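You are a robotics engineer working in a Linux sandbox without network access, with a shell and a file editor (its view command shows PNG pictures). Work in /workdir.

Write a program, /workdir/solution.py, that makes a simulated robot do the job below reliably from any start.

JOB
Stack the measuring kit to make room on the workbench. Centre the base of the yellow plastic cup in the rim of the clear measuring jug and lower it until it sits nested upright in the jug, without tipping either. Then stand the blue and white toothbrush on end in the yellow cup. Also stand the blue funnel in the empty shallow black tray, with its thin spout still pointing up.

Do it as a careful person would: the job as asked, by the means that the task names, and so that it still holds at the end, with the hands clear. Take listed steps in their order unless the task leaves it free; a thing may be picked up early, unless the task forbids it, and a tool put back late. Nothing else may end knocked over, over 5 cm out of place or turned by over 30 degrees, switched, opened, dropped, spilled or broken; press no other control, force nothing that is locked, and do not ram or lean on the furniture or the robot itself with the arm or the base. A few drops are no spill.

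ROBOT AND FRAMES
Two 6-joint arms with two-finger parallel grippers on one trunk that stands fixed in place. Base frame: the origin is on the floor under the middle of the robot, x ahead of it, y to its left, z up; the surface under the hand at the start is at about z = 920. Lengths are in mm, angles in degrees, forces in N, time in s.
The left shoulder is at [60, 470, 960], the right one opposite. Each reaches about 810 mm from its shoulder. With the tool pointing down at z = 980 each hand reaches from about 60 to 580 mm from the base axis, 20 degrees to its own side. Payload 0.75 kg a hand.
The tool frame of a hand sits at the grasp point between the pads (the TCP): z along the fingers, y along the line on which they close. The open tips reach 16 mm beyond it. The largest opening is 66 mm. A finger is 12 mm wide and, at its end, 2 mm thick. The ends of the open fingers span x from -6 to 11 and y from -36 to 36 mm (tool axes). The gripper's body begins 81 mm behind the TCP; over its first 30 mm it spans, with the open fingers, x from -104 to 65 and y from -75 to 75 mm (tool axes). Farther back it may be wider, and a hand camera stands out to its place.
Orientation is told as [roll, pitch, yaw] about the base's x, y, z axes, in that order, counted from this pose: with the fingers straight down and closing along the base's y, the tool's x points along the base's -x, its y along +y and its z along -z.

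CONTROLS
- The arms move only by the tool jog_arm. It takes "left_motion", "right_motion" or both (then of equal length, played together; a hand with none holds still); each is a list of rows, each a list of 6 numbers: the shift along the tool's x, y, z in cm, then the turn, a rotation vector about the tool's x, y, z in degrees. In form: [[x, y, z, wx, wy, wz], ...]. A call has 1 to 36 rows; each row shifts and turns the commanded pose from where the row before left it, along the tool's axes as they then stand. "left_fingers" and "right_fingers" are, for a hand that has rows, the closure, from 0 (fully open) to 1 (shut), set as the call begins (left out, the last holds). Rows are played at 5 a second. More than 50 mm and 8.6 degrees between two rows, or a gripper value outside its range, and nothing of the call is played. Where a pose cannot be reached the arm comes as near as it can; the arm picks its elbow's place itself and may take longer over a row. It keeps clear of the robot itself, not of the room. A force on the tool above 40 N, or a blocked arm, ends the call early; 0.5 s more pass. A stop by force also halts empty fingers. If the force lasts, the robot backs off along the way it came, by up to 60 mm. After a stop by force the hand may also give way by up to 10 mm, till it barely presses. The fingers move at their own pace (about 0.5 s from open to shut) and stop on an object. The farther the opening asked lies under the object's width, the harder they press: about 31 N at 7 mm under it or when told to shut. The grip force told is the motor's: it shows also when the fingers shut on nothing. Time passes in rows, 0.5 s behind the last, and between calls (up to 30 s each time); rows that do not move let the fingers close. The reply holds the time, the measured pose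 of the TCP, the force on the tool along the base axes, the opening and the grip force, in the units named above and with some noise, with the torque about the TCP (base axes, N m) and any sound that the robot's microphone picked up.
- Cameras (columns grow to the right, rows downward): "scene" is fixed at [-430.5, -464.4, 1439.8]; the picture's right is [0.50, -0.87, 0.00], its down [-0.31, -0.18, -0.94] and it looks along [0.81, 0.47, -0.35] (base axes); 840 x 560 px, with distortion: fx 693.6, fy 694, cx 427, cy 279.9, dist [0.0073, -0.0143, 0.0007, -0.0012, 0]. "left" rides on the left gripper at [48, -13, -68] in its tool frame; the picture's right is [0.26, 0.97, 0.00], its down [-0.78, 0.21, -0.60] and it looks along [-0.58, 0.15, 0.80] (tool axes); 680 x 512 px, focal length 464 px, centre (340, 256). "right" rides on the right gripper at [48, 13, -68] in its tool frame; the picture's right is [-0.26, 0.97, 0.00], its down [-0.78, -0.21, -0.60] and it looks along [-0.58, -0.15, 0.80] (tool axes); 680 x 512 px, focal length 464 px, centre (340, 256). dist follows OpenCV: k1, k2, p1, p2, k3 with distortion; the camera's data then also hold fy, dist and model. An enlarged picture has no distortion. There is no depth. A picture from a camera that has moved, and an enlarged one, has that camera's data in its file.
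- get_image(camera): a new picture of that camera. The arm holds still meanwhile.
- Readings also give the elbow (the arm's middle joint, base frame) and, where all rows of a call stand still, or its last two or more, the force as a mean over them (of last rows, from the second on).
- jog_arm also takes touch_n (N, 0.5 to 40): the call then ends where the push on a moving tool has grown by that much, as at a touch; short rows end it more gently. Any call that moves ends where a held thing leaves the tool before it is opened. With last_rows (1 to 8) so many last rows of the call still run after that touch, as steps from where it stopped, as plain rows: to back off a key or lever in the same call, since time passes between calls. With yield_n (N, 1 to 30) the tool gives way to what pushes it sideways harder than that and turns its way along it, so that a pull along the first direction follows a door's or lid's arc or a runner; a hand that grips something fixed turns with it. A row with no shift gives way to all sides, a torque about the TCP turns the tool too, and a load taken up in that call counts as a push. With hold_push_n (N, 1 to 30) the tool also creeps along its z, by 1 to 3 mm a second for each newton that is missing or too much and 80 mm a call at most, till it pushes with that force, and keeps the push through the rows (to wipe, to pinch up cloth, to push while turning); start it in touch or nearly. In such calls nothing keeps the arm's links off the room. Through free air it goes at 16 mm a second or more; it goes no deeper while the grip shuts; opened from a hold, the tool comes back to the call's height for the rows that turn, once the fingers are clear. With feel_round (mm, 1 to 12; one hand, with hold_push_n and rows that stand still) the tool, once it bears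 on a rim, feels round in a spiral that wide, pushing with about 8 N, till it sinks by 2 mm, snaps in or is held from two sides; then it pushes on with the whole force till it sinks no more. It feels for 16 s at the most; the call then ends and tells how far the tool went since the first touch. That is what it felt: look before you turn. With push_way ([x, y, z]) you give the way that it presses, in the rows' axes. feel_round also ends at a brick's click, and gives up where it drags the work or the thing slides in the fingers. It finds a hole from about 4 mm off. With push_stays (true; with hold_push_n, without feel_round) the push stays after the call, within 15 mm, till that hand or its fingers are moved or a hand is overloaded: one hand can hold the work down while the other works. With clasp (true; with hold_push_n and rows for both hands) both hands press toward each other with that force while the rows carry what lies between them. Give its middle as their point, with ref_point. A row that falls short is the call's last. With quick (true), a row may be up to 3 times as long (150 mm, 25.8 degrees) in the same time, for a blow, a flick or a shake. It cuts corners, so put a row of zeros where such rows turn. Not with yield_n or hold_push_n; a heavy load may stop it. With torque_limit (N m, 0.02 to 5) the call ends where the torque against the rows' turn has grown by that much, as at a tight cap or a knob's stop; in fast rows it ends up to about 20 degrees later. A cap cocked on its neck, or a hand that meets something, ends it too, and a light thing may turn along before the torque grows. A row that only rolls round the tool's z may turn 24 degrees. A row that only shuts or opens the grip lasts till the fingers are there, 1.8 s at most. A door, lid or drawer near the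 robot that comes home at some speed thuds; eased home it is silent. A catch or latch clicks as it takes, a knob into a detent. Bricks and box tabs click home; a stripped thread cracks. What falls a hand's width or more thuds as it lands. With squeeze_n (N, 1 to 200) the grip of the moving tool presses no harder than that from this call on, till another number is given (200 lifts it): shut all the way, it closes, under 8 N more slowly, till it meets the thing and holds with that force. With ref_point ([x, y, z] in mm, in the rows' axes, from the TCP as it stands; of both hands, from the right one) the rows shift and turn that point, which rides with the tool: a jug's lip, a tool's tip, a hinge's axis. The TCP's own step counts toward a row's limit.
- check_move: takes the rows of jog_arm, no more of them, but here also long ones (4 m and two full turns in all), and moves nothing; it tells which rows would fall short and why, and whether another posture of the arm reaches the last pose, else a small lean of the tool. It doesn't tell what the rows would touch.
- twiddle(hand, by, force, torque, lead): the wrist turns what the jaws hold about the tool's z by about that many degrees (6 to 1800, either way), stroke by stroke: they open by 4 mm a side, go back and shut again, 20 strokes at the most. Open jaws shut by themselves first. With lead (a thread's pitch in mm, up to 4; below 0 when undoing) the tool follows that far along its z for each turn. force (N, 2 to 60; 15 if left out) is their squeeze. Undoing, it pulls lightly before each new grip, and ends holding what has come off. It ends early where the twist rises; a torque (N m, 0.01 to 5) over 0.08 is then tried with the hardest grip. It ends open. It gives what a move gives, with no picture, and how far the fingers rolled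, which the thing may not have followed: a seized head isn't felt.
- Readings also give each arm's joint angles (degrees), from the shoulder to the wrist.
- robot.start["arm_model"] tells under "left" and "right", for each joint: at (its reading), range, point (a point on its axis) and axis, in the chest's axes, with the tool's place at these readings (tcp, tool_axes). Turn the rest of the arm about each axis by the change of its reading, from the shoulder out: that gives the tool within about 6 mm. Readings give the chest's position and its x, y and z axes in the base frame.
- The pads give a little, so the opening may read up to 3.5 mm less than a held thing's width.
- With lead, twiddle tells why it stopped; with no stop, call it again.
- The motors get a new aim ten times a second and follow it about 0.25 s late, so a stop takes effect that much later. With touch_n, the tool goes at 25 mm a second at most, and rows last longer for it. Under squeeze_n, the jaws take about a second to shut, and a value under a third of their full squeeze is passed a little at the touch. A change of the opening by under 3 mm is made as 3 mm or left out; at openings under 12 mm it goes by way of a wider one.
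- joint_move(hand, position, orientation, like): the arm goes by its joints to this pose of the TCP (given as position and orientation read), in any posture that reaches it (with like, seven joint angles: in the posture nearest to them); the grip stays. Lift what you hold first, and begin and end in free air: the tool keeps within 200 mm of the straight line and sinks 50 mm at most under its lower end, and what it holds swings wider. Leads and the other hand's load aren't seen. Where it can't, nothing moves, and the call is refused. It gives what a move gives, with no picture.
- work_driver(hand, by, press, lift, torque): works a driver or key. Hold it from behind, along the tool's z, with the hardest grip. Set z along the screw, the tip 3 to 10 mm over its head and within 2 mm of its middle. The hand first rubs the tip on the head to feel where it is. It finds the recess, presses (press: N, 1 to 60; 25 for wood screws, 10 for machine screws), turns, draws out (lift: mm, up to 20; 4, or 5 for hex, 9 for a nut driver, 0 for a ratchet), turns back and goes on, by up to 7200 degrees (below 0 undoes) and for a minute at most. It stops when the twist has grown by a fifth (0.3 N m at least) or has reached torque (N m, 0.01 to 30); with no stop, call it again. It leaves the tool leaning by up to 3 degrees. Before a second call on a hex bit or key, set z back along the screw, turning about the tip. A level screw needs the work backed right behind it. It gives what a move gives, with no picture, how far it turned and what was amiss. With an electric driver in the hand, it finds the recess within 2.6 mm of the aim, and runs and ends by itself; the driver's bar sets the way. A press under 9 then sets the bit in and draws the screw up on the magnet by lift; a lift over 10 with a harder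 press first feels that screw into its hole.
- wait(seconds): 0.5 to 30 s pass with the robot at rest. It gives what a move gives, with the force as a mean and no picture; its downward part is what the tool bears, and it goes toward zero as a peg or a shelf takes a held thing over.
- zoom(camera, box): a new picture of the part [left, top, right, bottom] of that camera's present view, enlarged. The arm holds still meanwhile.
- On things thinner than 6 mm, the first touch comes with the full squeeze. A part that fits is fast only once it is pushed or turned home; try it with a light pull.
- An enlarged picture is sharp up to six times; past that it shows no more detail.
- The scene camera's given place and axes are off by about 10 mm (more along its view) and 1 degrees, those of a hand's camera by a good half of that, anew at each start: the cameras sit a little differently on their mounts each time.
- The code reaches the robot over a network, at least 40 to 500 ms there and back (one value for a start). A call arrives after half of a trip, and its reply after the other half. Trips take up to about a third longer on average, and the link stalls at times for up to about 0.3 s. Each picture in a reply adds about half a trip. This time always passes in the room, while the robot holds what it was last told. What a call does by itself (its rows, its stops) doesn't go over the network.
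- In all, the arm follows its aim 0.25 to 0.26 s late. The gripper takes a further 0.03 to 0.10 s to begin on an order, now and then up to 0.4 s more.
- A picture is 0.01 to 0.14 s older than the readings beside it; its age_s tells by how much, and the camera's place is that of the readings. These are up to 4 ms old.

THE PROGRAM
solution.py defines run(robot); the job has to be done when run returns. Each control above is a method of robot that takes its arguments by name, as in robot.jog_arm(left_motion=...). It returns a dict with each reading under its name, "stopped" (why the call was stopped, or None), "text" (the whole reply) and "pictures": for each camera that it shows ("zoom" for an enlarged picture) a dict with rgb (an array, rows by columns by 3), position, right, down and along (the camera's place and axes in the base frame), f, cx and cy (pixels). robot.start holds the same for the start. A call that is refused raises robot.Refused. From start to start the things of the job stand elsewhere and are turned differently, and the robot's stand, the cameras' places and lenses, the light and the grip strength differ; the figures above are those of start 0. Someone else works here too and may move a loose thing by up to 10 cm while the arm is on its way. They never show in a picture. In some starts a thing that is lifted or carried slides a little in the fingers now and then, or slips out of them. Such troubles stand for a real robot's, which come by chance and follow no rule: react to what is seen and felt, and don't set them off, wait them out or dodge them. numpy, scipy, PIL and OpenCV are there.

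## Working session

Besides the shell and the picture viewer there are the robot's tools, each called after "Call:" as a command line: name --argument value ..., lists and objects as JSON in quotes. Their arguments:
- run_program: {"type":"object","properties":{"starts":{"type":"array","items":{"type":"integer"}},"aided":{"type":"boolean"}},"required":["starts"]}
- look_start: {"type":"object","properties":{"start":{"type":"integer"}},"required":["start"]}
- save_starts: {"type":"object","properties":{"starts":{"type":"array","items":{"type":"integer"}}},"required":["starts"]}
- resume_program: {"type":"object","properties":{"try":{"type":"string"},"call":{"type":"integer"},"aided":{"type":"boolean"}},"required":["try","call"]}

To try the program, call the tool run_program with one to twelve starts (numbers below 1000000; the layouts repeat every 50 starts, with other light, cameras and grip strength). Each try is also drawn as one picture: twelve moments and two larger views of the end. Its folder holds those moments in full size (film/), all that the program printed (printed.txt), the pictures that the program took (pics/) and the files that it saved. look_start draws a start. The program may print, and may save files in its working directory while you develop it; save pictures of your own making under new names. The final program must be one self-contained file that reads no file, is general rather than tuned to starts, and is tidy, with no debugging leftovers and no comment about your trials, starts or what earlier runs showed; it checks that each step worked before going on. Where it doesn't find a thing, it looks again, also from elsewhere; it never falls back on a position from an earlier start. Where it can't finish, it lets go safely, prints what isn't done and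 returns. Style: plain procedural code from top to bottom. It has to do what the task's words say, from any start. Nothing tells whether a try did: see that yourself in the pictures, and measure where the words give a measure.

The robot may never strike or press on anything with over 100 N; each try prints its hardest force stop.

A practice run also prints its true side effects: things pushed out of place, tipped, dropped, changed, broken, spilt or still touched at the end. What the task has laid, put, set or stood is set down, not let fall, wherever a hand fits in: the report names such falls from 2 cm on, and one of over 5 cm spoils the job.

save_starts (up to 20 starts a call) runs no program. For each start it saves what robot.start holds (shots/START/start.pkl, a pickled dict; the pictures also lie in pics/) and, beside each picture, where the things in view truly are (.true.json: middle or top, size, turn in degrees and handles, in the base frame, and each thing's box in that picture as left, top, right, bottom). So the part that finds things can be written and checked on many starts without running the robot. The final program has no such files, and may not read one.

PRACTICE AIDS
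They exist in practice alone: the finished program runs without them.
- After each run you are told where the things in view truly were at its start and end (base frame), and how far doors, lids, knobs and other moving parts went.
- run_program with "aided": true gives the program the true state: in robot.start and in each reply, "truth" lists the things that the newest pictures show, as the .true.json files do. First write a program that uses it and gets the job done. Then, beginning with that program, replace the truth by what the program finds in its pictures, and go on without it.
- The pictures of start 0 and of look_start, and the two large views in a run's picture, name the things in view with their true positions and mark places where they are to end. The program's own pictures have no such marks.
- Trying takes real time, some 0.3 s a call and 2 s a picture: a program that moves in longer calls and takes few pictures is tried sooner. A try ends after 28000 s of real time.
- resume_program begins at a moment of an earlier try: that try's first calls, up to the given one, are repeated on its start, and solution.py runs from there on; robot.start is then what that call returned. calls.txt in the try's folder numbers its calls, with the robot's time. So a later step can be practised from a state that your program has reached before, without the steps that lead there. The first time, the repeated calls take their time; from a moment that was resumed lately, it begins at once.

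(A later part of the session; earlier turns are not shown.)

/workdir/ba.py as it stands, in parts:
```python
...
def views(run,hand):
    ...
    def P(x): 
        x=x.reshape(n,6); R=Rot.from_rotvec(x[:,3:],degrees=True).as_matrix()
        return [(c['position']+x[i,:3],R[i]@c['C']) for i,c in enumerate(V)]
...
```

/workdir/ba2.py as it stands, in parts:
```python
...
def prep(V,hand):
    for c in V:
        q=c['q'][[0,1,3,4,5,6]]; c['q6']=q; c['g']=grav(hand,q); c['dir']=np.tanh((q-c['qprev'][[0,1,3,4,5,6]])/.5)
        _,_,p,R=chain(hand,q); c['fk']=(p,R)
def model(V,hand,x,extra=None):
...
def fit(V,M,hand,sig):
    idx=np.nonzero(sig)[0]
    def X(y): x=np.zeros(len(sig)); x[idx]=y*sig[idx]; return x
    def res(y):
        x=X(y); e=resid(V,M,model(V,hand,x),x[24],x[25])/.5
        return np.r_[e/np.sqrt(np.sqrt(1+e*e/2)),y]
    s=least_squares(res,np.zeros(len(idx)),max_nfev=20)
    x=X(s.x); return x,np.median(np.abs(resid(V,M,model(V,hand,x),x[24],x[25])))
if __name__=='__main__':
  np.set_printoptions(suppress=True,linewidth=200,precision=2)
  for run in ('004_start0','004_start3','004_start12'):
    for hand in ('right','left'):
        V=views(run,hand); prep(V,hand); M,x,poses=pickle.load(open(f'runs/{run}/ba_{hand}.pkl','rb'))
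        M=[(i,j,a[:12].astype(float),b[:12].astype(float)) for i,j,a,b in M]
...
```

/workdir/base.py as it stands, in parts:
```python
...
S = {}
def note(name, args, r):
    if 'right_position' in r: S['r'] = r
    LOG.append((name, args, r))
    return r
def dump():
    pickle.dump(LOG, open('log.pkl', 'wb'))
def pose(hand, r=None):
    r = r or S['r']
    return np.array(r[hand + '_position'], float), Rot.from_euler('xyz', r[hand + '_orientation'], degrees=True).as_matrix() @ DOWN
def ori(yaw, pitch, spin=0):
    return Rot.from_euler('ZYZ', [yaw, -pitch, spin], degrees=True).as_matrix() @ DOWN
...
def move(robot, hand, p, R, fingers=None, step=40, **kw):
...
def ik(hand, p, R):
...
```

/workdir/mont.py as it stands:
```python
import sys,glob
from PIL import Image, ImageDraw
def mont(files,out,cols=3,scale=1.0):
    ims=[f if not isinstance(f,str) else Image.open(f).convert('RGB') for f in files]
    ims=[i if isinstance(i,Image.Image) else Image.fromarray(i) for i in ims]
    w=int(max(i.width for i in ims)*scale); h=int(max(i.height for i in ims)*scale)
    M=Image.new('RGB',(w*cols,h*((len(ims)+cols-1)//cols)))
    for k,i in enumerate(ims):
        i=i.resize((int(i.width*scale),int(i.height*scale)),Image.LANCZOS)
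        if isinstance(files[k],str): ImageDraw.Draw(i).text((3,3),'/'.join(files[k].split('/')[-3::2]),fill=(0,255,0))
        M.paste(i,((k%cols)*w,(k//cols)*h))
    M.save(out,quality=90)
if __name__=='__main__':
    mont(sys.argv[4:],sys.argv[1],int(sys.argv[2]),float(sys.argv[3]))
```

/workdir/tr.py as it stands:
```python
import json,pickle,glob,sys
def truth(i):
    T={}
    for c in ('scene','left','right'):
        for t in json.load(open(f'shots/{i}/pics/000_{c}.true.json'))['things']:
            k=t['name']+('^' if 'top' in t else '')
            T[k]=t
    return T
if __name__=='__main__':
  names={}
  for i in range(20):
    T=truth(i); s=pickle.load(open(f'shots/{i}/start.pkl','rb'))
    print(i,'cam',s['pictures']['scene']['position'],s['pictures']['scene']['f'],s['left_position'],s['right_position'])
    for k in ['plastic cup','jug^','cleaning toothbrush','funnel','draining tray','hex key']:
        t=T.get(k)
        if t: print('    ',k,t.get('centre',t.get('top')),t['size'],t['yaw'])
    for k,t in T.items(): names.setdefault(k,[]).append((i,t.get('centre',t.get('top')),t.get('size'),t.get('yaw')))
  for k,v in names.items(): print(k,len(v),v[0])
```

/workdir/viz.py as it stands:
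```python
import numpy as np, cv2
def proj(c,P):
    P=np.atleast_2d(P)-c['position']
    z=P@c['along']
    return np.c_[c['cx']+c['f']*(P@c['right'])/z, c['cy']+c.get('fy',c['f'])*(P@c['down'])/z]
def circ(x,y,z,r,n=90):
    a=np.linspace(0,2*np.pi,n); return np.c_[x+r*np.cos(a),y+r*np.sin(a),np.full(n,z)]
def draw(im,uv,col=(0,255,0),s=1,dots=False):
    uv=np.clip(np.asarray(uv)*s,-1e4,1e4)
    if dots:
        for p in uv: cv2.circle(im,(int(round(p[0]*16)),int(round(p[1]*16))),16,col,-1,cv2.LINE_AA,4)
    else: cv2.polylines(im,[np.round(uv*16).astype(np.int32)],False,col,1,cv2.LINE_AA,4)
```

View /workdir/v/a.jpg

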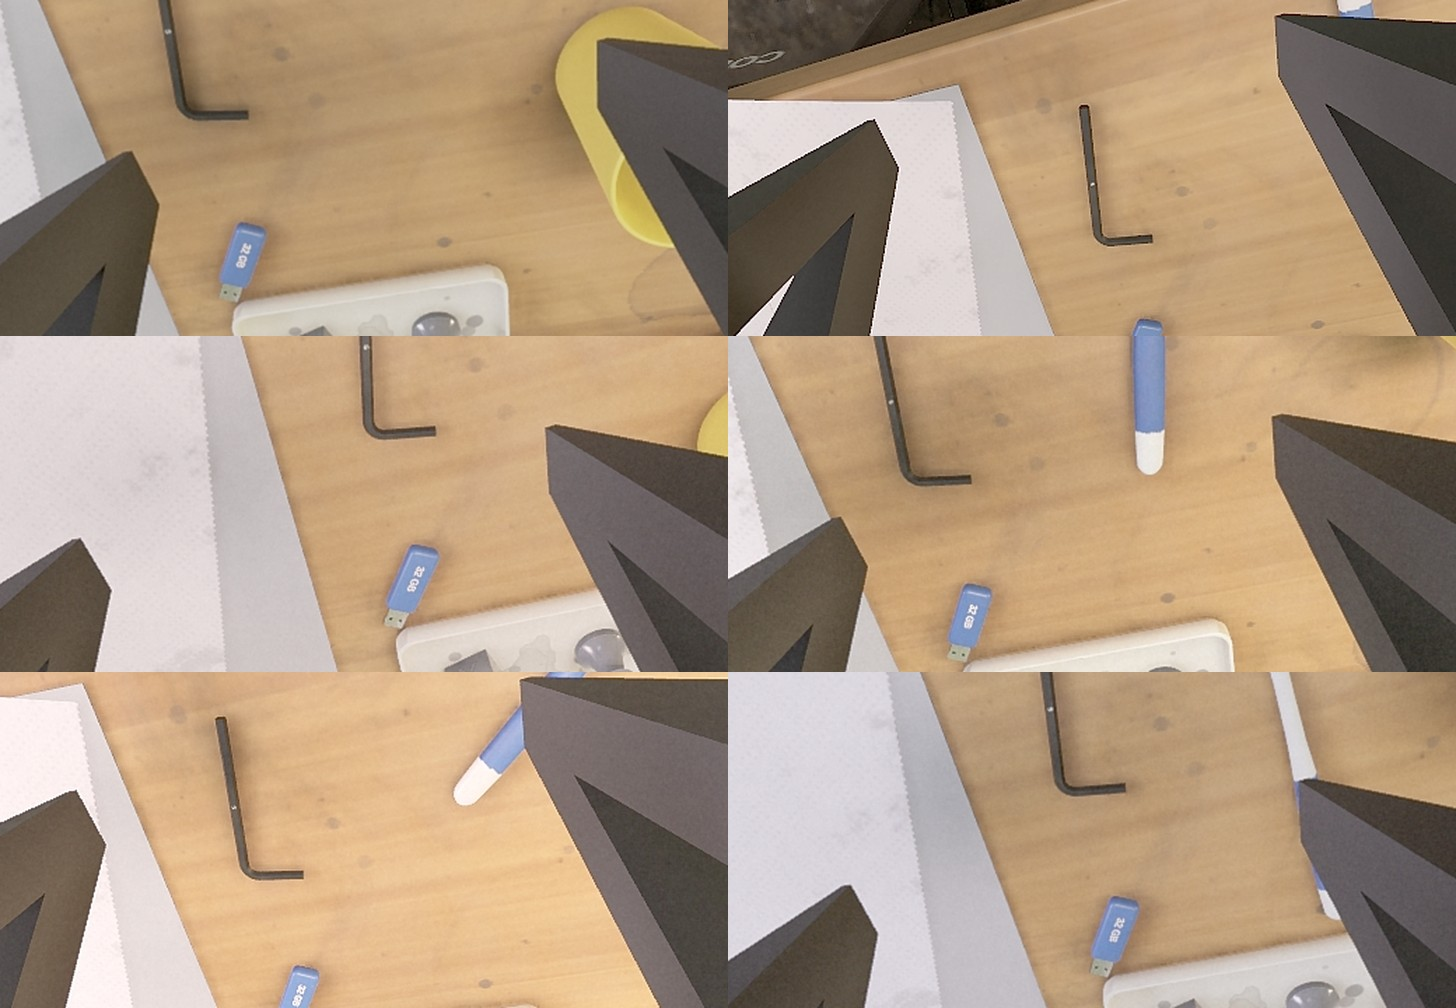

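```bash
cd /workdir; cat base.py > solution.py; cat >> solution.py <<'E'
def run(robot):
    note('start', None, robot.start)
    c = robot.start['pictures']['scene']
    def zoom(p, half):
        d = p - c['position']; z = d @ c['along']
        u, v = c['cx'] + c['f'] * (d @ c['right']) / z, c['cy'] + c['f'] * (d @ c['down']) / z
        h = half * c['f'] / z
        r = note('zoom', None, robot.zoom(camera='scene', box=[int(max(0, u - h)), int(max(0, v - h)), int(u + h), int(v + h)]))
        print(r['text'], {k: v for k, v in r['pictures']['zoom'].items() if k != 'rgb'}, r['pictures']['zoom']['rgb'].shape)
    p = np.array([400, -400, 1130.])
    v = c['position'] - p; v /= np.linalg.norm(v)
    z = np.array([0, 0, -1.]); z -= v * (z @ v); z /= np.linalg.norm(z)
    R = np.c_[-v, np.cross(z, -v), z]
    for spin, f in ((0, 0), (0, 1), (90, 1)):
        Q = R @ Rot.from_euler('z', spin, degrees=True).as_matrix()
        move(robot, 'right', p, Q, fingers=f)
        robot.wait(seconds=0.5)
        zoom(p - z * 70, 120)
    dump()
E
```

```text
(no output)
```

Call:
run_program --starts '[3]'

```text
start 3: the program ran to its end; ended at 10 s after 9 calls; force stops 0; side effects: none; picture: runs/005_start3/film.png
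truly, at the start (base frame, mm): plastic cup middle [437.0, -271.0, 970.0], turned -119.0 degrees; jug top [357.0, -50.0, 924.0], turned 105.0 degrees; cleaning toothbrush middle [313.0, -267.0, 928.0], turned -120.0 degrees; beaker top [437.0, -271.0, 924.0], turned -119.0 degrees; funnel middle [378.0, 418.0, 982.0], turned -114.0 degrees; draining tray top [335.0, 221.0, 922.0], turned 88.0 degrees; hex key middle [350.0, -440.0, 922.0], turned -10.0 degrees; usb stick middle [490.0, -460.0, 924.0], turned -30.0 degrees; smudged paper towel middle [374.0, -686.0, 922.0], its own corners [[278.0, -513.0, 923.0], [208.0, -782.0, 896.0], [470.0, -859.0, 923.0], [547.0, -590.0, 923.0]], 100% lying open; draining tray middle [335.0, 221.0, 929.0], turned 88.0 degrees; wet cube middle [570.0, -430.0, 939.0], turned -70.0 degrees; wet pawn middle [570.0, -350.0, 949.0], turned -90.0 degrees; silicone mat middle [418.0, -747.0, 921.0], its own corners [[270.0, -507.0, 921.0], [254.0, -976.0, 921.0], [566.0, -987.0, 921.0], [582.0, -518.0, 921.0]], 100% lying open; curing box door middle [624.0, 253.0, 1113.0], turned to 0.0 degrees (shut 0.0, open 110.0); stained paper towel middle [402.0, -790.0, 923.0], its own corners [[275.0, -643.0, 923.0], [260.0, -923.0, 923.0], [529.0, -937.0, 923.0], [544.0, -657.0, 923.0]], 100% lying open; drip tray middle [630.0, -390.0, 929.0], turned -90.0 degrees
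truly, at the end (base frame, mm): plastic cup middle [437.0, -271.0, 970.0], turned -119.0 degrees; jug top [357.0, -50.0, 924.0], turned 105.0 degrees; cleaning toothbrush middle [313.0, -267.0, 928.0], turned -120.0 degrees; beaker top [437.0, -271.0, 924.0], turned -119.0 degrees; funnel middle [378.0, 418.0, 982.0], turned -114.0 degrees; draining tray top [335.0, 221.0, 922.0], turned 88.0 degrees; hex key middle [350.0, -440.0, 922.0], turned -10.0 degrees; usb stick middle [490.0, -460.0, 924.0], turned -30.0 degrees; wet pawn middle [570.0, -350.0, 949.0], turned -90.0 degrees; drip tray middle [630.0, -390.0, 929.0], turned -90.0 degrees; draining tray middle [335.0, 221.0, 929.0], turned 88.0 degrees; smudged paper towel middle [374.0, -686.0, 922.0], its own corners [[278.0, -513.0, 923.0], [208.0, -782.0, 896.0], [470.0, -859.0, 923.0], [547.0, -590.0, 923.0]], 100% lying open; washer timer dial middle [608.0, -155.0, 966.0], turned to 0.0 degrees (shut 0.0, open 180.0); measuring jug middle [353.0, -36.0, 992.0], turned 105.0 degrees; curing box door middle [624.0, 253.0, 1113.0], turned to 0.0 degrees (shut 0.0, open 110.0); silicone mat middle [418.0, -747.0, 921.0], its own corners [[270.0, -507.0, 921.0], [254.0, -976.0, 921.0], [566.0, -987.0, 921.0], [582.0, -518.0, 921.0]], 100% lying open
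truly, parts that move: curing box door turns from 0 (shut) to 110 (open) degrees: 0 at the start, 0 to 0 on the way, 0 at the end; washer timer dial turns from 0 (shut) to 180 (open) degrees: 0 at the start, 0 to 0 on the way, 0 at the end
right t 1.8 err [-2.6  0.2  5.9] [ 0.5 -0.2  0.1] F [1.5, 0.5, 6.8] gap 66.0 q [27.1, -14.8, 0.0, 97.1, -27.6, 81.1, 60.8] None []
2.31 times; it has an f, cx and cy of its own {'position': array([ 827.5, -680.6, 1451.7]), 'right': array([0.7271, 0.6865, 0.    ]), 'down': array([ 0.285 , -0.3019, -0.9098]), 'along': array([-0.6246,  0.6615, -0.4152]), 'f': 1398.5, 'cx': 717.8, 'cy': 244.0, 'age_s': 0.094} (564, 840, 3)
right t 4.5 err [-0.9  1.8  4.1] [ 0.  -0.5 -0. ] F [-2.5, -1.9, -0.1] gap 0.0 q [27.6, -14.4, 0.0, 97.3, -28.2, 80.8, 61.5] None []
2.31 times; it has an f, cx and cy of its own {'position': array([ 827.5, -680.6, 1451.7]), 'right': array([0.7271, 0.6865, 0.    ]), 'down': array([ 0.285 , -0.3019, -0.9098]), 'along': array([-0.6246,  0.6615, -0.4152]), 'f': 1398.5, 'cx': 717.8, 'cy': 244.0, 'age_s': 0.097} (564, 840, 3)
right t 8.9 err [-0.6  0.5  1.4] [-0.3 -0.2  0.3] F [-1.1, -2.1, 1.0] gap 0.0 q [27.4, -14.4, 0.0, 97.8, -28.3, 80.5, 151.0] None []
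2.31 times; it has an f, cx and cy of its own {'position': array([ 827.5, -680.6, 1451.7]), 'right': array([0.7271, 0.6865, 0.    ]), 'down': array([ 0.285 , -0.3019, -0.9098]), 'along': array([-0.6246,  0.6615, -0.4152]), 'f': 1398.5, 'cx': 717.8, 'cy': 244.0, 'age_s': 0.095} (564, 840, 3)
```

```bash
cd /workdir; cat > t.py <<'E'
from base import *
from viz import *
from mont import mont
L=pickle.load(open('runs/005_start3/log.pkl','rb')); ims=[]; k=0
for n,a,r in L:
    if 'right_position' in r: last=r
    if n=='zoom':
        c=r['pictures']['zoom']; p,R=pose('right',last); ax=R[:,1] if k<2 else R[:,0]; k+=1
        s=2.5; u,v=np.meshgrid(np.arange(-110,110,1/s),np.arange(-170,50,1/s))
        uv=proj(c,p+u.reshape(-1,1)*ax+v.reshape(-1,1)*R[:,2]).reshape(*u.shape,2).astype(np.float32)
        im=cv2.remap(c['rgb'],uv[...,0],uv[...,1],cv2.INTER_CUBIC); im=(255*(im/255)**.55).astype(np.uint8)
        for x in range(-100,101,20):
            for y in range(-160,41,20): cv2.circle(im,(int((x+110)*s),int((y+170)*s)),2 if x and y else 3,(255,0,0) if x and y else (255,255,0),-1)
        ims.append(im)
mont(ims,'v/a.jpg',3,1)
E
python3 t.py
```

```text
(no output)
```

View /workdir/v/a.jpg

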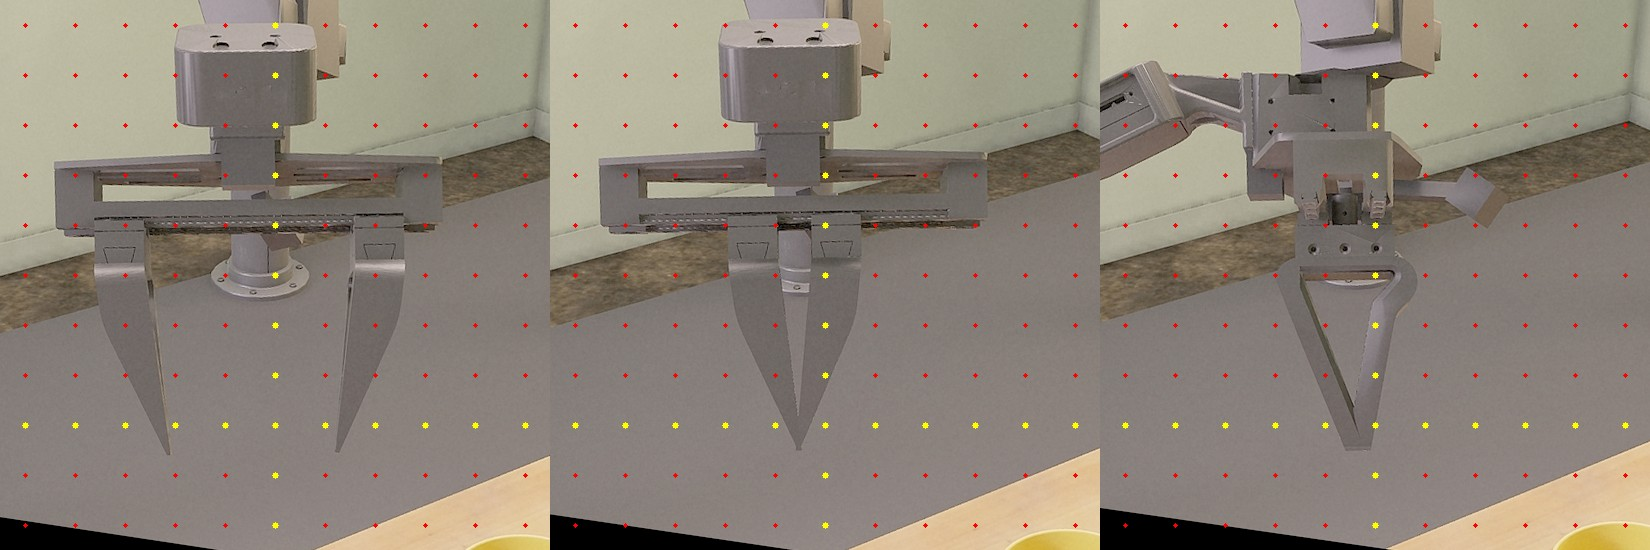

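```bash
cd /workdir; cat base.py > solution.py; cat >> solution.py <<'E'
def run(robot):
    np.set_printoptions(suppress=True, linewidth=200, precision=2)
    note('start', None, robot.start)
    S['v'] = 0
    R = ori(40, 15); p = np.array([420, -170, 1170.]); I = [0, 1, 3, 4, 5, 6]
    def show(tag, r):
        pm, Rm = pose('right', r); q = ik('right', pm, Rm)[I]; qc = ik('right', *S['right'])[I]
        print(tag, r['t'], q, q - qc, pm - S['right'][0], r['right_contact_force'])
    show('go', move(robot, 'right', p, R))
    for k in range(2): show('wait', robot.wait(seconds=2))
    for d in [(0, 0, -10)] * 5 + [(0, 0, 0)] + [(0, 0, 5)] * 6 + [(3, 3, 0)] * 4 + [(-3, -3, 0)] * 4:
        p = p + d
        show(str(d), move(robot, 'right', p, R, step=4))
    show('wait', robot.wait(seconds=5))
E
```

```text
(no output)
```

Call:
run_program --starts '[12]' --aided true

```text
start 12: the program ran to its end; ended at 37 s after 24 calls; force stops 0; side effects: none; picture: runs/006_start12/film.png
truly, at the start (base frame, mm): plastic cup middle [341.0, -299.0, 970.0], turned -144.0 degrees; jug top [399.0, -94.0, 924.0], turned 57.0 degrees; cleaning toothbrush middle [402.0, -393.0, 928.0], turned 173.0 degrees; beaker top [341.0, -299.0, 924.0], turned -144.0 degrees; funnel middle [382.0, 388.0, 982.0], turned -146.0 degrees; hex key middle [350.0, -490.0, 922.0], turned -10.0 degrees; usb stick middle [490.0, -510.0, 924.0], turned -30.0 degrees; wet cube middle [570.0, -480.0, 939.0], turned -70.0 degrees; wet pawn middle [570.0, -400.0, 949.0], turned -90.0 degrees; smudged paper towel middle [374.0, -736.0, 922.0], its own corners [[278.0, -563.0, 923.0], [208.0, -832.0, 896.0], [470.0, -909.0, 923.0], [547.0, -640.0, 923.0]], 100% lying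 open; drip tray middle [630.0, -440.0, 929.0], turned -90.0 degrees; draining tray middle [419.0, 156.0, 929.0], turned 70.0 degrees; silicone mat middle [418.0, -797.0, 921.0], its own corners [[270.0, -557.0, 921.0], [254.0, -1026.0, 921.0], [566.0, -1037.0, 921.0], [582.0, -568.0, 921.0]], 100% lying open; curing box door middle [624.0, 203.0, 1113.0], turned to 0.0 degrees (shut 0.0, open 110.0); wet tower middle [670.0, -480.0, 960.0], turned -30.0 degrees; measuring jug middle [407.0, -82.0, 992.0], turned 57.0 degrees
truly, at the end (base frame, mm): plastic cup middle [341.0, -299.0, 970.0], turned -144.0 degrees; jug top [399.0, -94.0, 924.0], turned 57.0 degrees; cleaning toothbrush middle [402.0, -393.0, 928.0], turned 173.0 degrees; beaker top [341.0, -299.0, 924.0], turned -144.0 degrees; funnel middle [382.0, 388.0, 982.0], turned -146.0 degrees; measuring jug middle [407.0, -82.0, 992.0], turned 57.0 degrees; washer timer dial middle [608.0, -205.0, 966.0], turned to 0.0 degrees (shut 0.0, open 180.0); washer start key middle [619.0, -275.0, 966.0], slid to -0.0 (shut 0.0, open 2.0); washed rook middle [560.0, 10.0, 949.0], turned -90.0 degrees; wash tub lid middle [760.0, -191.0, 1152.0], turned -90.0 degrees; washed pawn middle [635.0, 10.0, 945.0], turned -90.0 degrees; wet pawn middle [570.0, -400.0, 949.0], turned -90.0 degrees; wash basket middle [760.0, -190.0, 1068.0], turned -90.0 degrees; wash tub middle [760.0, -190.0, 1073.0], turned -90.0 degrees; print washer middle [760.0, -190.0, 968.0], turned -90.0 degrees; draining tray middle [419.0, 156.0, 929.0], turned 70.0 degrees
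truly, parts that move: curing box door turns from 0 (shut) to 110 (open) degrees: 0 at the start, 0 to 0 on the way, 0 at the end; washer timer dial turns from 0 (shut) to 180 (open) degrees: 0 at the start, 0 to 0 on the way, 0 at the end; washer start key slides from 0 (shut) to 2 (open) mm: -0 at the start, -0 to -0 on the way, -0 at the end
1] [21.5, 18.1, 15.3]
(0, 0, -10) 12.0 [40.1  16.37 56.26 -0.5  94.37 -0.04] [ 0.31  1.87 -0.21 -0.56  0.35  0.16] [  3.3   3.6 -14.4] [19.3, 16.7, 14.9]
(0, 0, -10) 13.3 [40.06 15.61 59.1  -0.47 92.28 -0.16] [ 0.28  1.89 -0.52 -0.53  0.63  0.05] [  3.    3.1 -13. ] [19.7, 16.7, 13.4]
(0, 0, -10) 14.6 [40.08 14.93 62.31 -0.47 89.85 -0.11] [ 0.3   1.87 -0.25 -0.53  0.47  0.1 ] [  2.6   3.  -14.3] [19.3, 16.0, 12.0]
(0, 0, 0) 15.6 [40.07 14.92 62.33 -0.47 89.85 -0.12] [ 0.29  1.86 -0.22 -0.53  0.47  0.09] [  2.6   2.9 -14.3] [18.8, 16.0, 11.8]
(0, 0, 5) 16.7 [40.05 14.82 61.95 -0.47 90.33 -0.15] [ 0.27  1.44  0.83 -0.52 -0.18  0.06] [  1.9   2.1 -16.6] [-3.4, -3.7, -10.7]
(0, 0, 5) 17.8 [40.05 14.84 60.42 -0.46 91.43 -0.16] [ 0.27  1.12  0.79 -0.52 -0.22  0.05] [  1.6   1.8 -13.7] [-6.6, -6.0, -11.7]
(0, 0, 5) 18.9 [40.07 14.83 58.77 -0.47 92.69 -0.15] [ 0.29  0.74  0.69 -0.53 -0.13  0.06] [  0.7   1.3 -10. ] [-9.6, -7.4, -13.7]
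(0, 0, 5) 20.1 [40.06 14.82 57.42 -0.47 93.75 -0.17] [ 0.28  0.32  0.95 -0.52 -0.27  0.04] [-0.1  0.5 -7.9] [-11.7, -10.6, -14.0]
(0, 0, 5) 21.2 [40.08 14.83 55.81 -0.47 94.96 -0.15] [ 0.3  -0.13  1.01 -0.53 -0.29  0.05] [-1.2 -0.2 -4.6] [-14.0, -14.1, -15.4]
(0, 0, 5) 22.3 [40.04 15.01 54.   -0.46 96.28 -0.21] [ 0.26 -0.44  0.96 -0.52 -0.23 -0.  ] [-1.8 -1.1 -1.8] [-16.0, -14.9, -17.4]
(3, 3, 0) 23.4 [40.08 16.11 52.2  -0.47 96.99 -0.18] [ 0.24 -0.46  0.85 -0.52 -0.09 -0.02] [-2.  -1.4 -1. ] [-18.2, -16.4, -17.1]
(3, 3, 0) 24.6 [40.12 17.23 50.4  -0.48 97.67 -0.14] [ 0.24 -0.5   0.81 -0.51 -0.02 -0.03] [-2.2 -1.6 -0.5] [-18.0, -16.5, -17.5]
(3, 3, 0) 25.7 [40.15 18.37 48.79 -0.49 98.14 -0.11] [ 0.22 -0.56  1.06 -0.51 -0.21 -0.06] [-2.  -1.6 -1.2] [-19.4, -15.4, -17.5]
(3, 3, 0) 26.9 [40.15 19.82 46.67 -0.49 98.91 -0.12] [ 0.17 -0.36  0.91 -0.5  -0.15 -0.11] [-1.2 -1.4 -2. ] [-19.8, -16.7, -18.9]
(-3, -3, 0) 28.0 [40.16 19.93 47.77 -0.5  98.6  -0.11] [ 0.23  1.    0.04 -0.51  0.25 -0.05] [ 1.7  1.6 -8.9] [15.8, 12.4, 14.3]
(-3, -3, 0) 29.2 [40.18 19.61 49.46 -0.5  98.03 -0.09] [ 0.3   1.88 -0.12 -0.53  0.34  0.02] [  3.4   3.7 -15.3] [21.2, 18.0, 15.9]
(-3, -3, 0) 30.3 [40.17 18.48 51.16 -0.5  97.45 -0.09] [ 0.34  1.91 -0.19 -0.54  0.37  0.06] [  3.3   4.  -15.1] [20.2, 18.4, 16.5]
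(-3, -3, 0) 31.5 [40.16 17.26 52.93 -0.49 96.81 -0.1 ] [ 0.38  1.81 -0.11 -0.55  0.3   0.11] [  3.    4.1 -14.5] [20.2, 17.1, 15.1]
wait 37.2 [40.14 17.1  53.18 -0.49 96.71 -0.12] [ 0.36  1.65  0.15 -0.55  0.2   0.09] [  2.7   3.6 -14.6] [14.3, 11.9, 9.0]
```

```bash
cd /workdir; cat > fing.py <<'E'
from ba2 import *
from scipy.ndimage import map_coordinates
def corners(ims,hand,show=None):
    g=np.sort(np.array([cv2.GaussianBlur(i[...,0].astype(np.float32),(0,0),.8) for i in ims]),axis=0)[-2]
    if hand=='left': g=g[:,::-1].copy()
    thr=.62*np.median(g[:100])
    m=cv2.morphologyEx((g<thr).astype(np.uint8),cv2.MORPH_OPEN,np.ones((3,3),np.uint8))
    n,lab,st,_=cv2.connectedComponentsWithStats(m); out=[]
    for seed,top,low in (((40,310),(.45,-.9),(1,-.1)),((660,240),(-.7,-.7),(-1,.25))):
        k=np.bincount(lab[seed[1]-40:seed[1]+40,seed[0]-19:seed[0]+19].ravel(),minlength=n)[1:].argmax()+1
        y,x=np.nonzero(lab==k); P=np.c_[x,y]; P=P[P[:,1]<300]
        out+=[P[np.argmax(P@top)],P[np.argmax(P@low)]]
    out=np.array(out,float)
    if show is not None:
        im=np.repeat(g[...,None],3,2).astype(np.uint8); draw(im,out,(255,0,0),dots=True); show.append(im[60:330,120:600])
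    if hand=='left': out[:,0]=679-out[:,0]
    return out
if __name__=='__main__':
  np.set_printoptions(suppress=True,linewidth=200,precision=2); show=[]; D=[]
  for run in ('004_start0','004_start3','004_start12'):
    for hand in ('right','left'):
        V=views(run,hand); prep(V,hand); M,x,poses=pickle.load(open(f'runs/{run}/ba_{hand}.pkl','rb'))
        M=[(i,j,a[:12].astype(float),b[:12].astype(float)) for i,j,a,b in M]
        uv=corners([c['rgb'] for c in V],hand,show)
        sig=np.zeros(38); sig[:6]=[0,.3,.3,2,2,2]; sig[18:21]=4; sig[21:24]=[1,1,0]; sig[29:32]=.2
        x,e=fit(V,M,hand,sig); pos,C,tp,tR=model(V,hand,x)[0]
        o=tR.T@(pos-tp); d=np.c_[(uv-[340,256])/V[0]['f'],np.ones(4)]@C.T@tR
        Q=[]
        for a,b in ((0,2),(1,3)):
            t=66/np.linalg.norm((d[a]/d[a,2]-d[b]/d[b,2])); Q+=[o+t*d[a]/d[a,2],o+t*d[b]/d[b,2]]
        print(run,hand,V[0]['f'],round(e,2),x[:6],x[18:24],'\n   ',*Q, tR.T@(V[0]['position']-V[0]['p'])*0+V[0]['R'].T@(V[0]['position']-V[0]['p']))
  mont(show,'v/a.jpg',3,1)
E
python3 fing.py; python3 -c "
import pickle
for i in range(20):
    s=pickle.load(open(f'/workdir/shots/{i}/start.pkl','rb'))
    print([(round(s['pictures'][c]['f'],1),s['pictures'][c]['cx'],'dist' in s['pictures'][c]) for c in ('left','right')],end=' ')
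"
```

```text
004_start0 right 464.2 0.33 [ 0.   -0.22  0.19  1.65  1.33  3.82] [ 2.47 -2.78 -3.46  0.04  0.02  0.  ] 
    [  8.46 -32.7   15.96] [ 8.93 33.3  15.96] [ -1.26 -32.83  16.26] [-0.92 33.16 16.26] [ 47.65  12.85 -68.01]
004_start0 left 464.2 0.27 [ 0.    0.09  0.06 -0.89  1.18 -1.8 ] [-0.05 -1.17 -4.69 -0.43  0.32  0.  ] 
    [ 8.93 32.82 15.03] [  8.37 -33.18  15.03] [-0.35 33.15 15.48] [ -1.32 -32.84  15.48] [ 47.72 -12.34 -67.77]
004_start3 right 464.2 0.54 [ 0.    0.03 -0.02  1.42 -0.28 -0.73] [ 3.51  1.92  5.6  -0.28  1.13  0.  ] 
    [  9.46 -33.24  15.29] [10.08 32.76 15.29] [  0.15 -33.32  15.66] [ 0.01 32.68 15.66] [ 48.2   12.2  -67.89]
004_start3 left 464.2 0.66 [ 0.    0.14  0.17 -0.02 -1.91 -3.09] [-1.27  3.59  2.81  0.2  -0.52  0.  ] 
    [ 9.36 32.52 13.98] [  9.51 -33.48  13.98] [-0.12 32.7  14.13] [ -0.07 -33.3   14.13] [ 47.7  -12.8  -67.89]
004_start12 right 464.2 0.24 [ 0.   -0.04 -0.01 -1.24 -0.86  1.11] [-3.29 -3.06 -0.77 -0.24  0.09  0.  ] 
    [  8.35 -32.68  16.38] [ 8.18 33.32 16.38] [ -1.52 -32.9   16.88] [-1.78 33.1  16.88] [ 47.65  12.78 -67.87]
004_start12 left 464.2 0.37 [ 0.    0.38  0.1  -2.05  0.93  2.48] [-3.36  0.7   1.04  0.03 -0.58  0.  ] 
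    [ 8.24 32.93 13.38] [  8.28 -33.07  13.38] [-1.72 33.2  13.96] [ -1.64 -32.8   13.96] [ 47.06 -12.18 -67.88]
[(464.2, 340.0, False), (464.2, 340.0, False)] [(464.2, 340.0, False), (464.2, 340.0, False)] [(464.2, 340.0, False), (464.2, 340.0, False)] [(464.2, 340.0, False), (464.2, 340.0, False)] [(464.2, 340.0, False), (464.2, 340.0, False)] [(464.2, 340.0, False), (464.2, 340.0, False)] [(464.2, 340.0, False), (464.2, 340.0, False)] [(464.2, 340.0, False), (464.2, 340.0, False)] [(464.2, 340.0, False), (464.2, 340.0, False)] [(464.2, 340.0, False), (464.2, 340.0, False)] [(464.2, 340.0, False), (464.2, 340.0, False)] [(464.2, 340.0, False), (464.2, 340.0, False)] [(464.2, 340.0, False), (464.2, 340.0, False)] [(464.2, 340.0, False), (464.2, 340.0, False)] [(464.2, 340.0, False), (464.2, 340.0, False)] [(464.2, 340.0, False), (464.2, 340.0, False)] [(464.2, 340.0, False), (464.2, 340.0, False)] [(464.2, 340.0, False), (464.2, 340.0, False)] [(464.2, 340.0, False), (464.2, 340.0, False)] [(464.2, 340.0, False), (464.2, 340.0, False)] 
```

View /workdir/v/a.jpg

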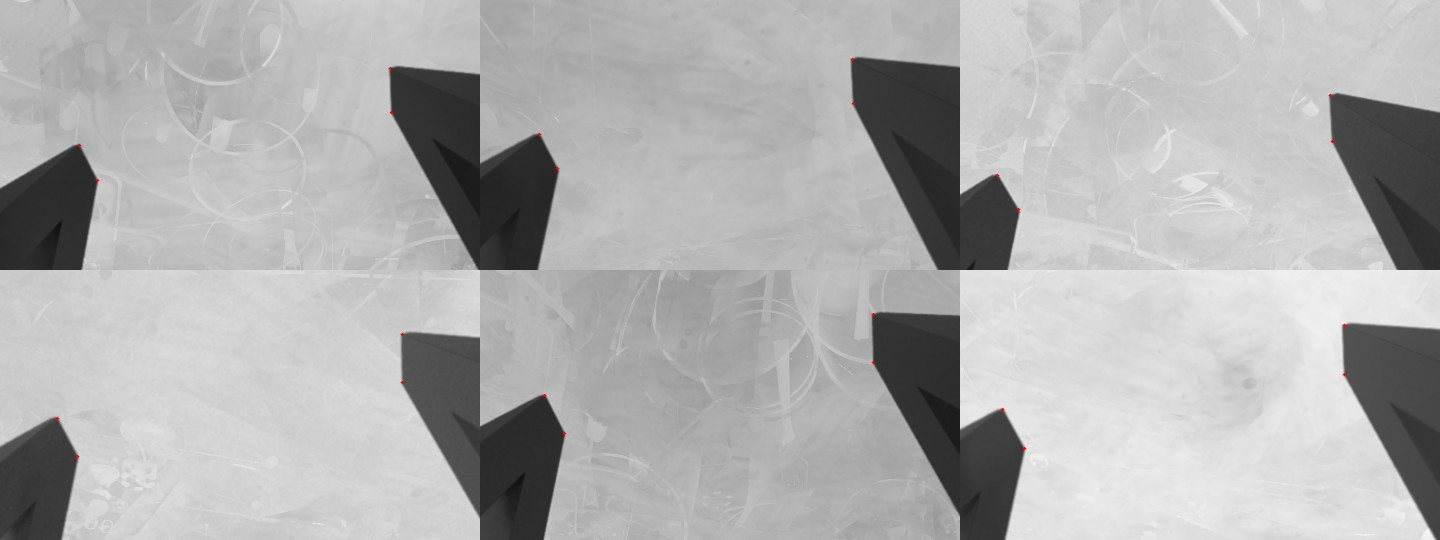

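```bash
cd /workdir; cat > t.py <<'E'
import pickle,numpy as np,cv2
from tr import truth
from viz import *
np.set_printoptions(suppress=True,linewidth=200,precision=2)
for i in range(20):
    s=pickle.load(open(f'shots/{i}/start.pkl','rb')); o=[]
    for h in ('right','left'):
        im=s['pictures'][h]['rgb'].reshape(-1,3).astype(float)+4
        a=np.log(im[:,0]/im[:,1]); b=np.log(im[:,1]/im[:,2]); ok=im[:,0]>70
        H,ea,eb=np.histogram2d(a[ok],b[ok],bins=[np.arange(.08,.7,.02),np.arange(.1,1.,.02)]); H=cv2.GaussianBlur(H,(0,0),1.5)
        k=np.unravel_index(H.argmax(),H.shape); w=ok&(abs(a-ea[k[0]])<.06)&(abs(b-eb[k[1]])<.12)
        y=ok&(b>.75)&(a<.25); bl=(b<-.25)&(im[:,2]>70)
        f=lambda m: np.median(im[m],0).astype(int)-4 if m.sum()>200 else ''
        o+=[h[0],'wood',f(w),'yel',f(y),'blue',f(bl)]
    print(i,*o,s['chest position'],s['arm_model']['right']['point'][1])
E
python3 t.py
```

```text
0 r wood [138 103  67] yel [147 115  41] blue [ 70  89 142] l wood [147 116  70] yel [150 136  57] blue [ 56  86 138] [-0.0, -0.1, 959.9] [60.0, -470.0, 0.0]
1 r wood [149 110  66] yel [176 145  55] blue [ 71  94 141] l wood [179 125  65] yel [202 174  73] blue [ 71  92 135] [-0.0, -0.0, 960.2] [60.0, -470.0, 0.0]
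2 r wood [163 118  72] yel  blue [ 74 100 151] l wood [179 136  76] yel [177 150  60] blue [ 66  99 143] [-0.0, 0.1, 960.1] [60.0, -470.0, 0.0]
3 r wood [181 131  83] yel [195 158  61] blue [ 87 112 165] l wood [185 149  89] yel [197 184  76] blue [ 84 119 177] [0.0, 0.1, 960.1] [60.0, -470.0, 0.0]
4 r wood [173 125  77] yel [182 145  55] blue [ 83 105 158] l wood [177 120  63] yel [212 169  61] blue [ 65  83 122] [0.2, -0.1, 960.0] [60.0, -470.0, 0.0]
5 r wood [214 155  99] yel  blue [111 137 194] l wood [190 147  85] yel [188 156  66] blue [ 87 112 146] [0.1, 0.0, 960.0] [60.0, -470.0, 0.0]
6 r wood [153 113  73] yel [177 152  64] blue [ 74  97 153] l wood [164 123  70] yel [182 158  66] blue [ 65  90 139] [0.2, 0.2, 960.0] [60.0, -470.0, 0.0]
7 r wood [144 103  60] yel  blue [ 68  85 126] l wood [184 136  74] yel [192 160  65] blue [ 76 102 149] [-0.0, 0.1, 960.3] [60.0, -470.0, 0.0]
8 r wood [146 109  70] yel  blue [ 75  95 146] l wood [194 154  84] yel  blue [ 68  90 142] [0.1, -0.0, 959.9] [60.0, -470.0, 0.0]
9 r wood [153 111  65] yel [179 143  51] blue [ 72  94 140] l wood [180 131  66] yel [198 167  66] blue [ 61  81 118] [-0.1, 0.2, 960.0] [60.0, -470.0, 0.0]
10 r wood [175 130  82] yel [194 154  55] blue [ 78 105 164] l wood [180 135  73] yel [195 173  74] blue [ 68  94 143] [-0.1, -0.1, 960.0] [60.0, -470.0, 0.0]
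11 r wood [175 132  85] yel [208 183  75] blue [ 82 111 172] l wood [167 125  72] yel [180 154  65] blue [ 71  93 142] [0.0, 0.1, 960.0] [60.0, -470.0, 0.0]
12 r wood [138 100  60] yel [170 142  54] blue [ 70  91 137] l wood [193 146  81] yel [222 208  95] blue [ 82 114 170] [0.1, 0.0, 960.0] [60.0, -470.0, 0.0]
13 r wood [152 112  72] yel [182 157  63] blue [ 71  93 146] l wood [200 152  90] yel  blue [ 83 113 175] [0.1, 0.1, 960.1] [60.0, -470.0, 0.0]
14 r wood [139 102  65] yel  blue [ 72  92 138] l wood [176 126  70] yel [205 176  78] blue [ 74  96 139] [-0.0, 0.1, 960.1] [60.0, -470.0, 0.0]
15 r wood [163 125  78] yel [196 171  66] blue [ 81 107 161] l wood [168 123  63] yel [191 171  73] blue [ 66  91 129] [0.0, -0.1, 959.9] [60.0, -470.0, 0.0]
16 r wood [187 147  93] yel [197 171  62] blue [104 132 186] l wood [153 114  60] yel [146 126  53] blue [ 65  88 128] [0.0, 0.1, 960.1] [60.0, -470.0, 0.0]
17 r wood [135 100  60] yel [147 118  41] blue [ 61  84 129] l wood [179 131  69] yel [164 134  57] blue [ 67  91 140] [-0.0, -0.0, 960.1] [60.0, -470.0, 0.0]
18 r wood [164 127  82] yel [188 166  71] blue [ 86 114 169] l wood [163 122  70] yel  blue [ 72  99 146] [0.1, -0.1, 960.0] [60.0, -470.0, 0.0]
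19 r wood [157 116  71] yel  blue [ 80 102 154] l wood [161 121  68] yel [169 148  63] blue [ 68  95 142] [-0.2, 0.1, 960.1] [60.0, -470.0, 0.0]
```

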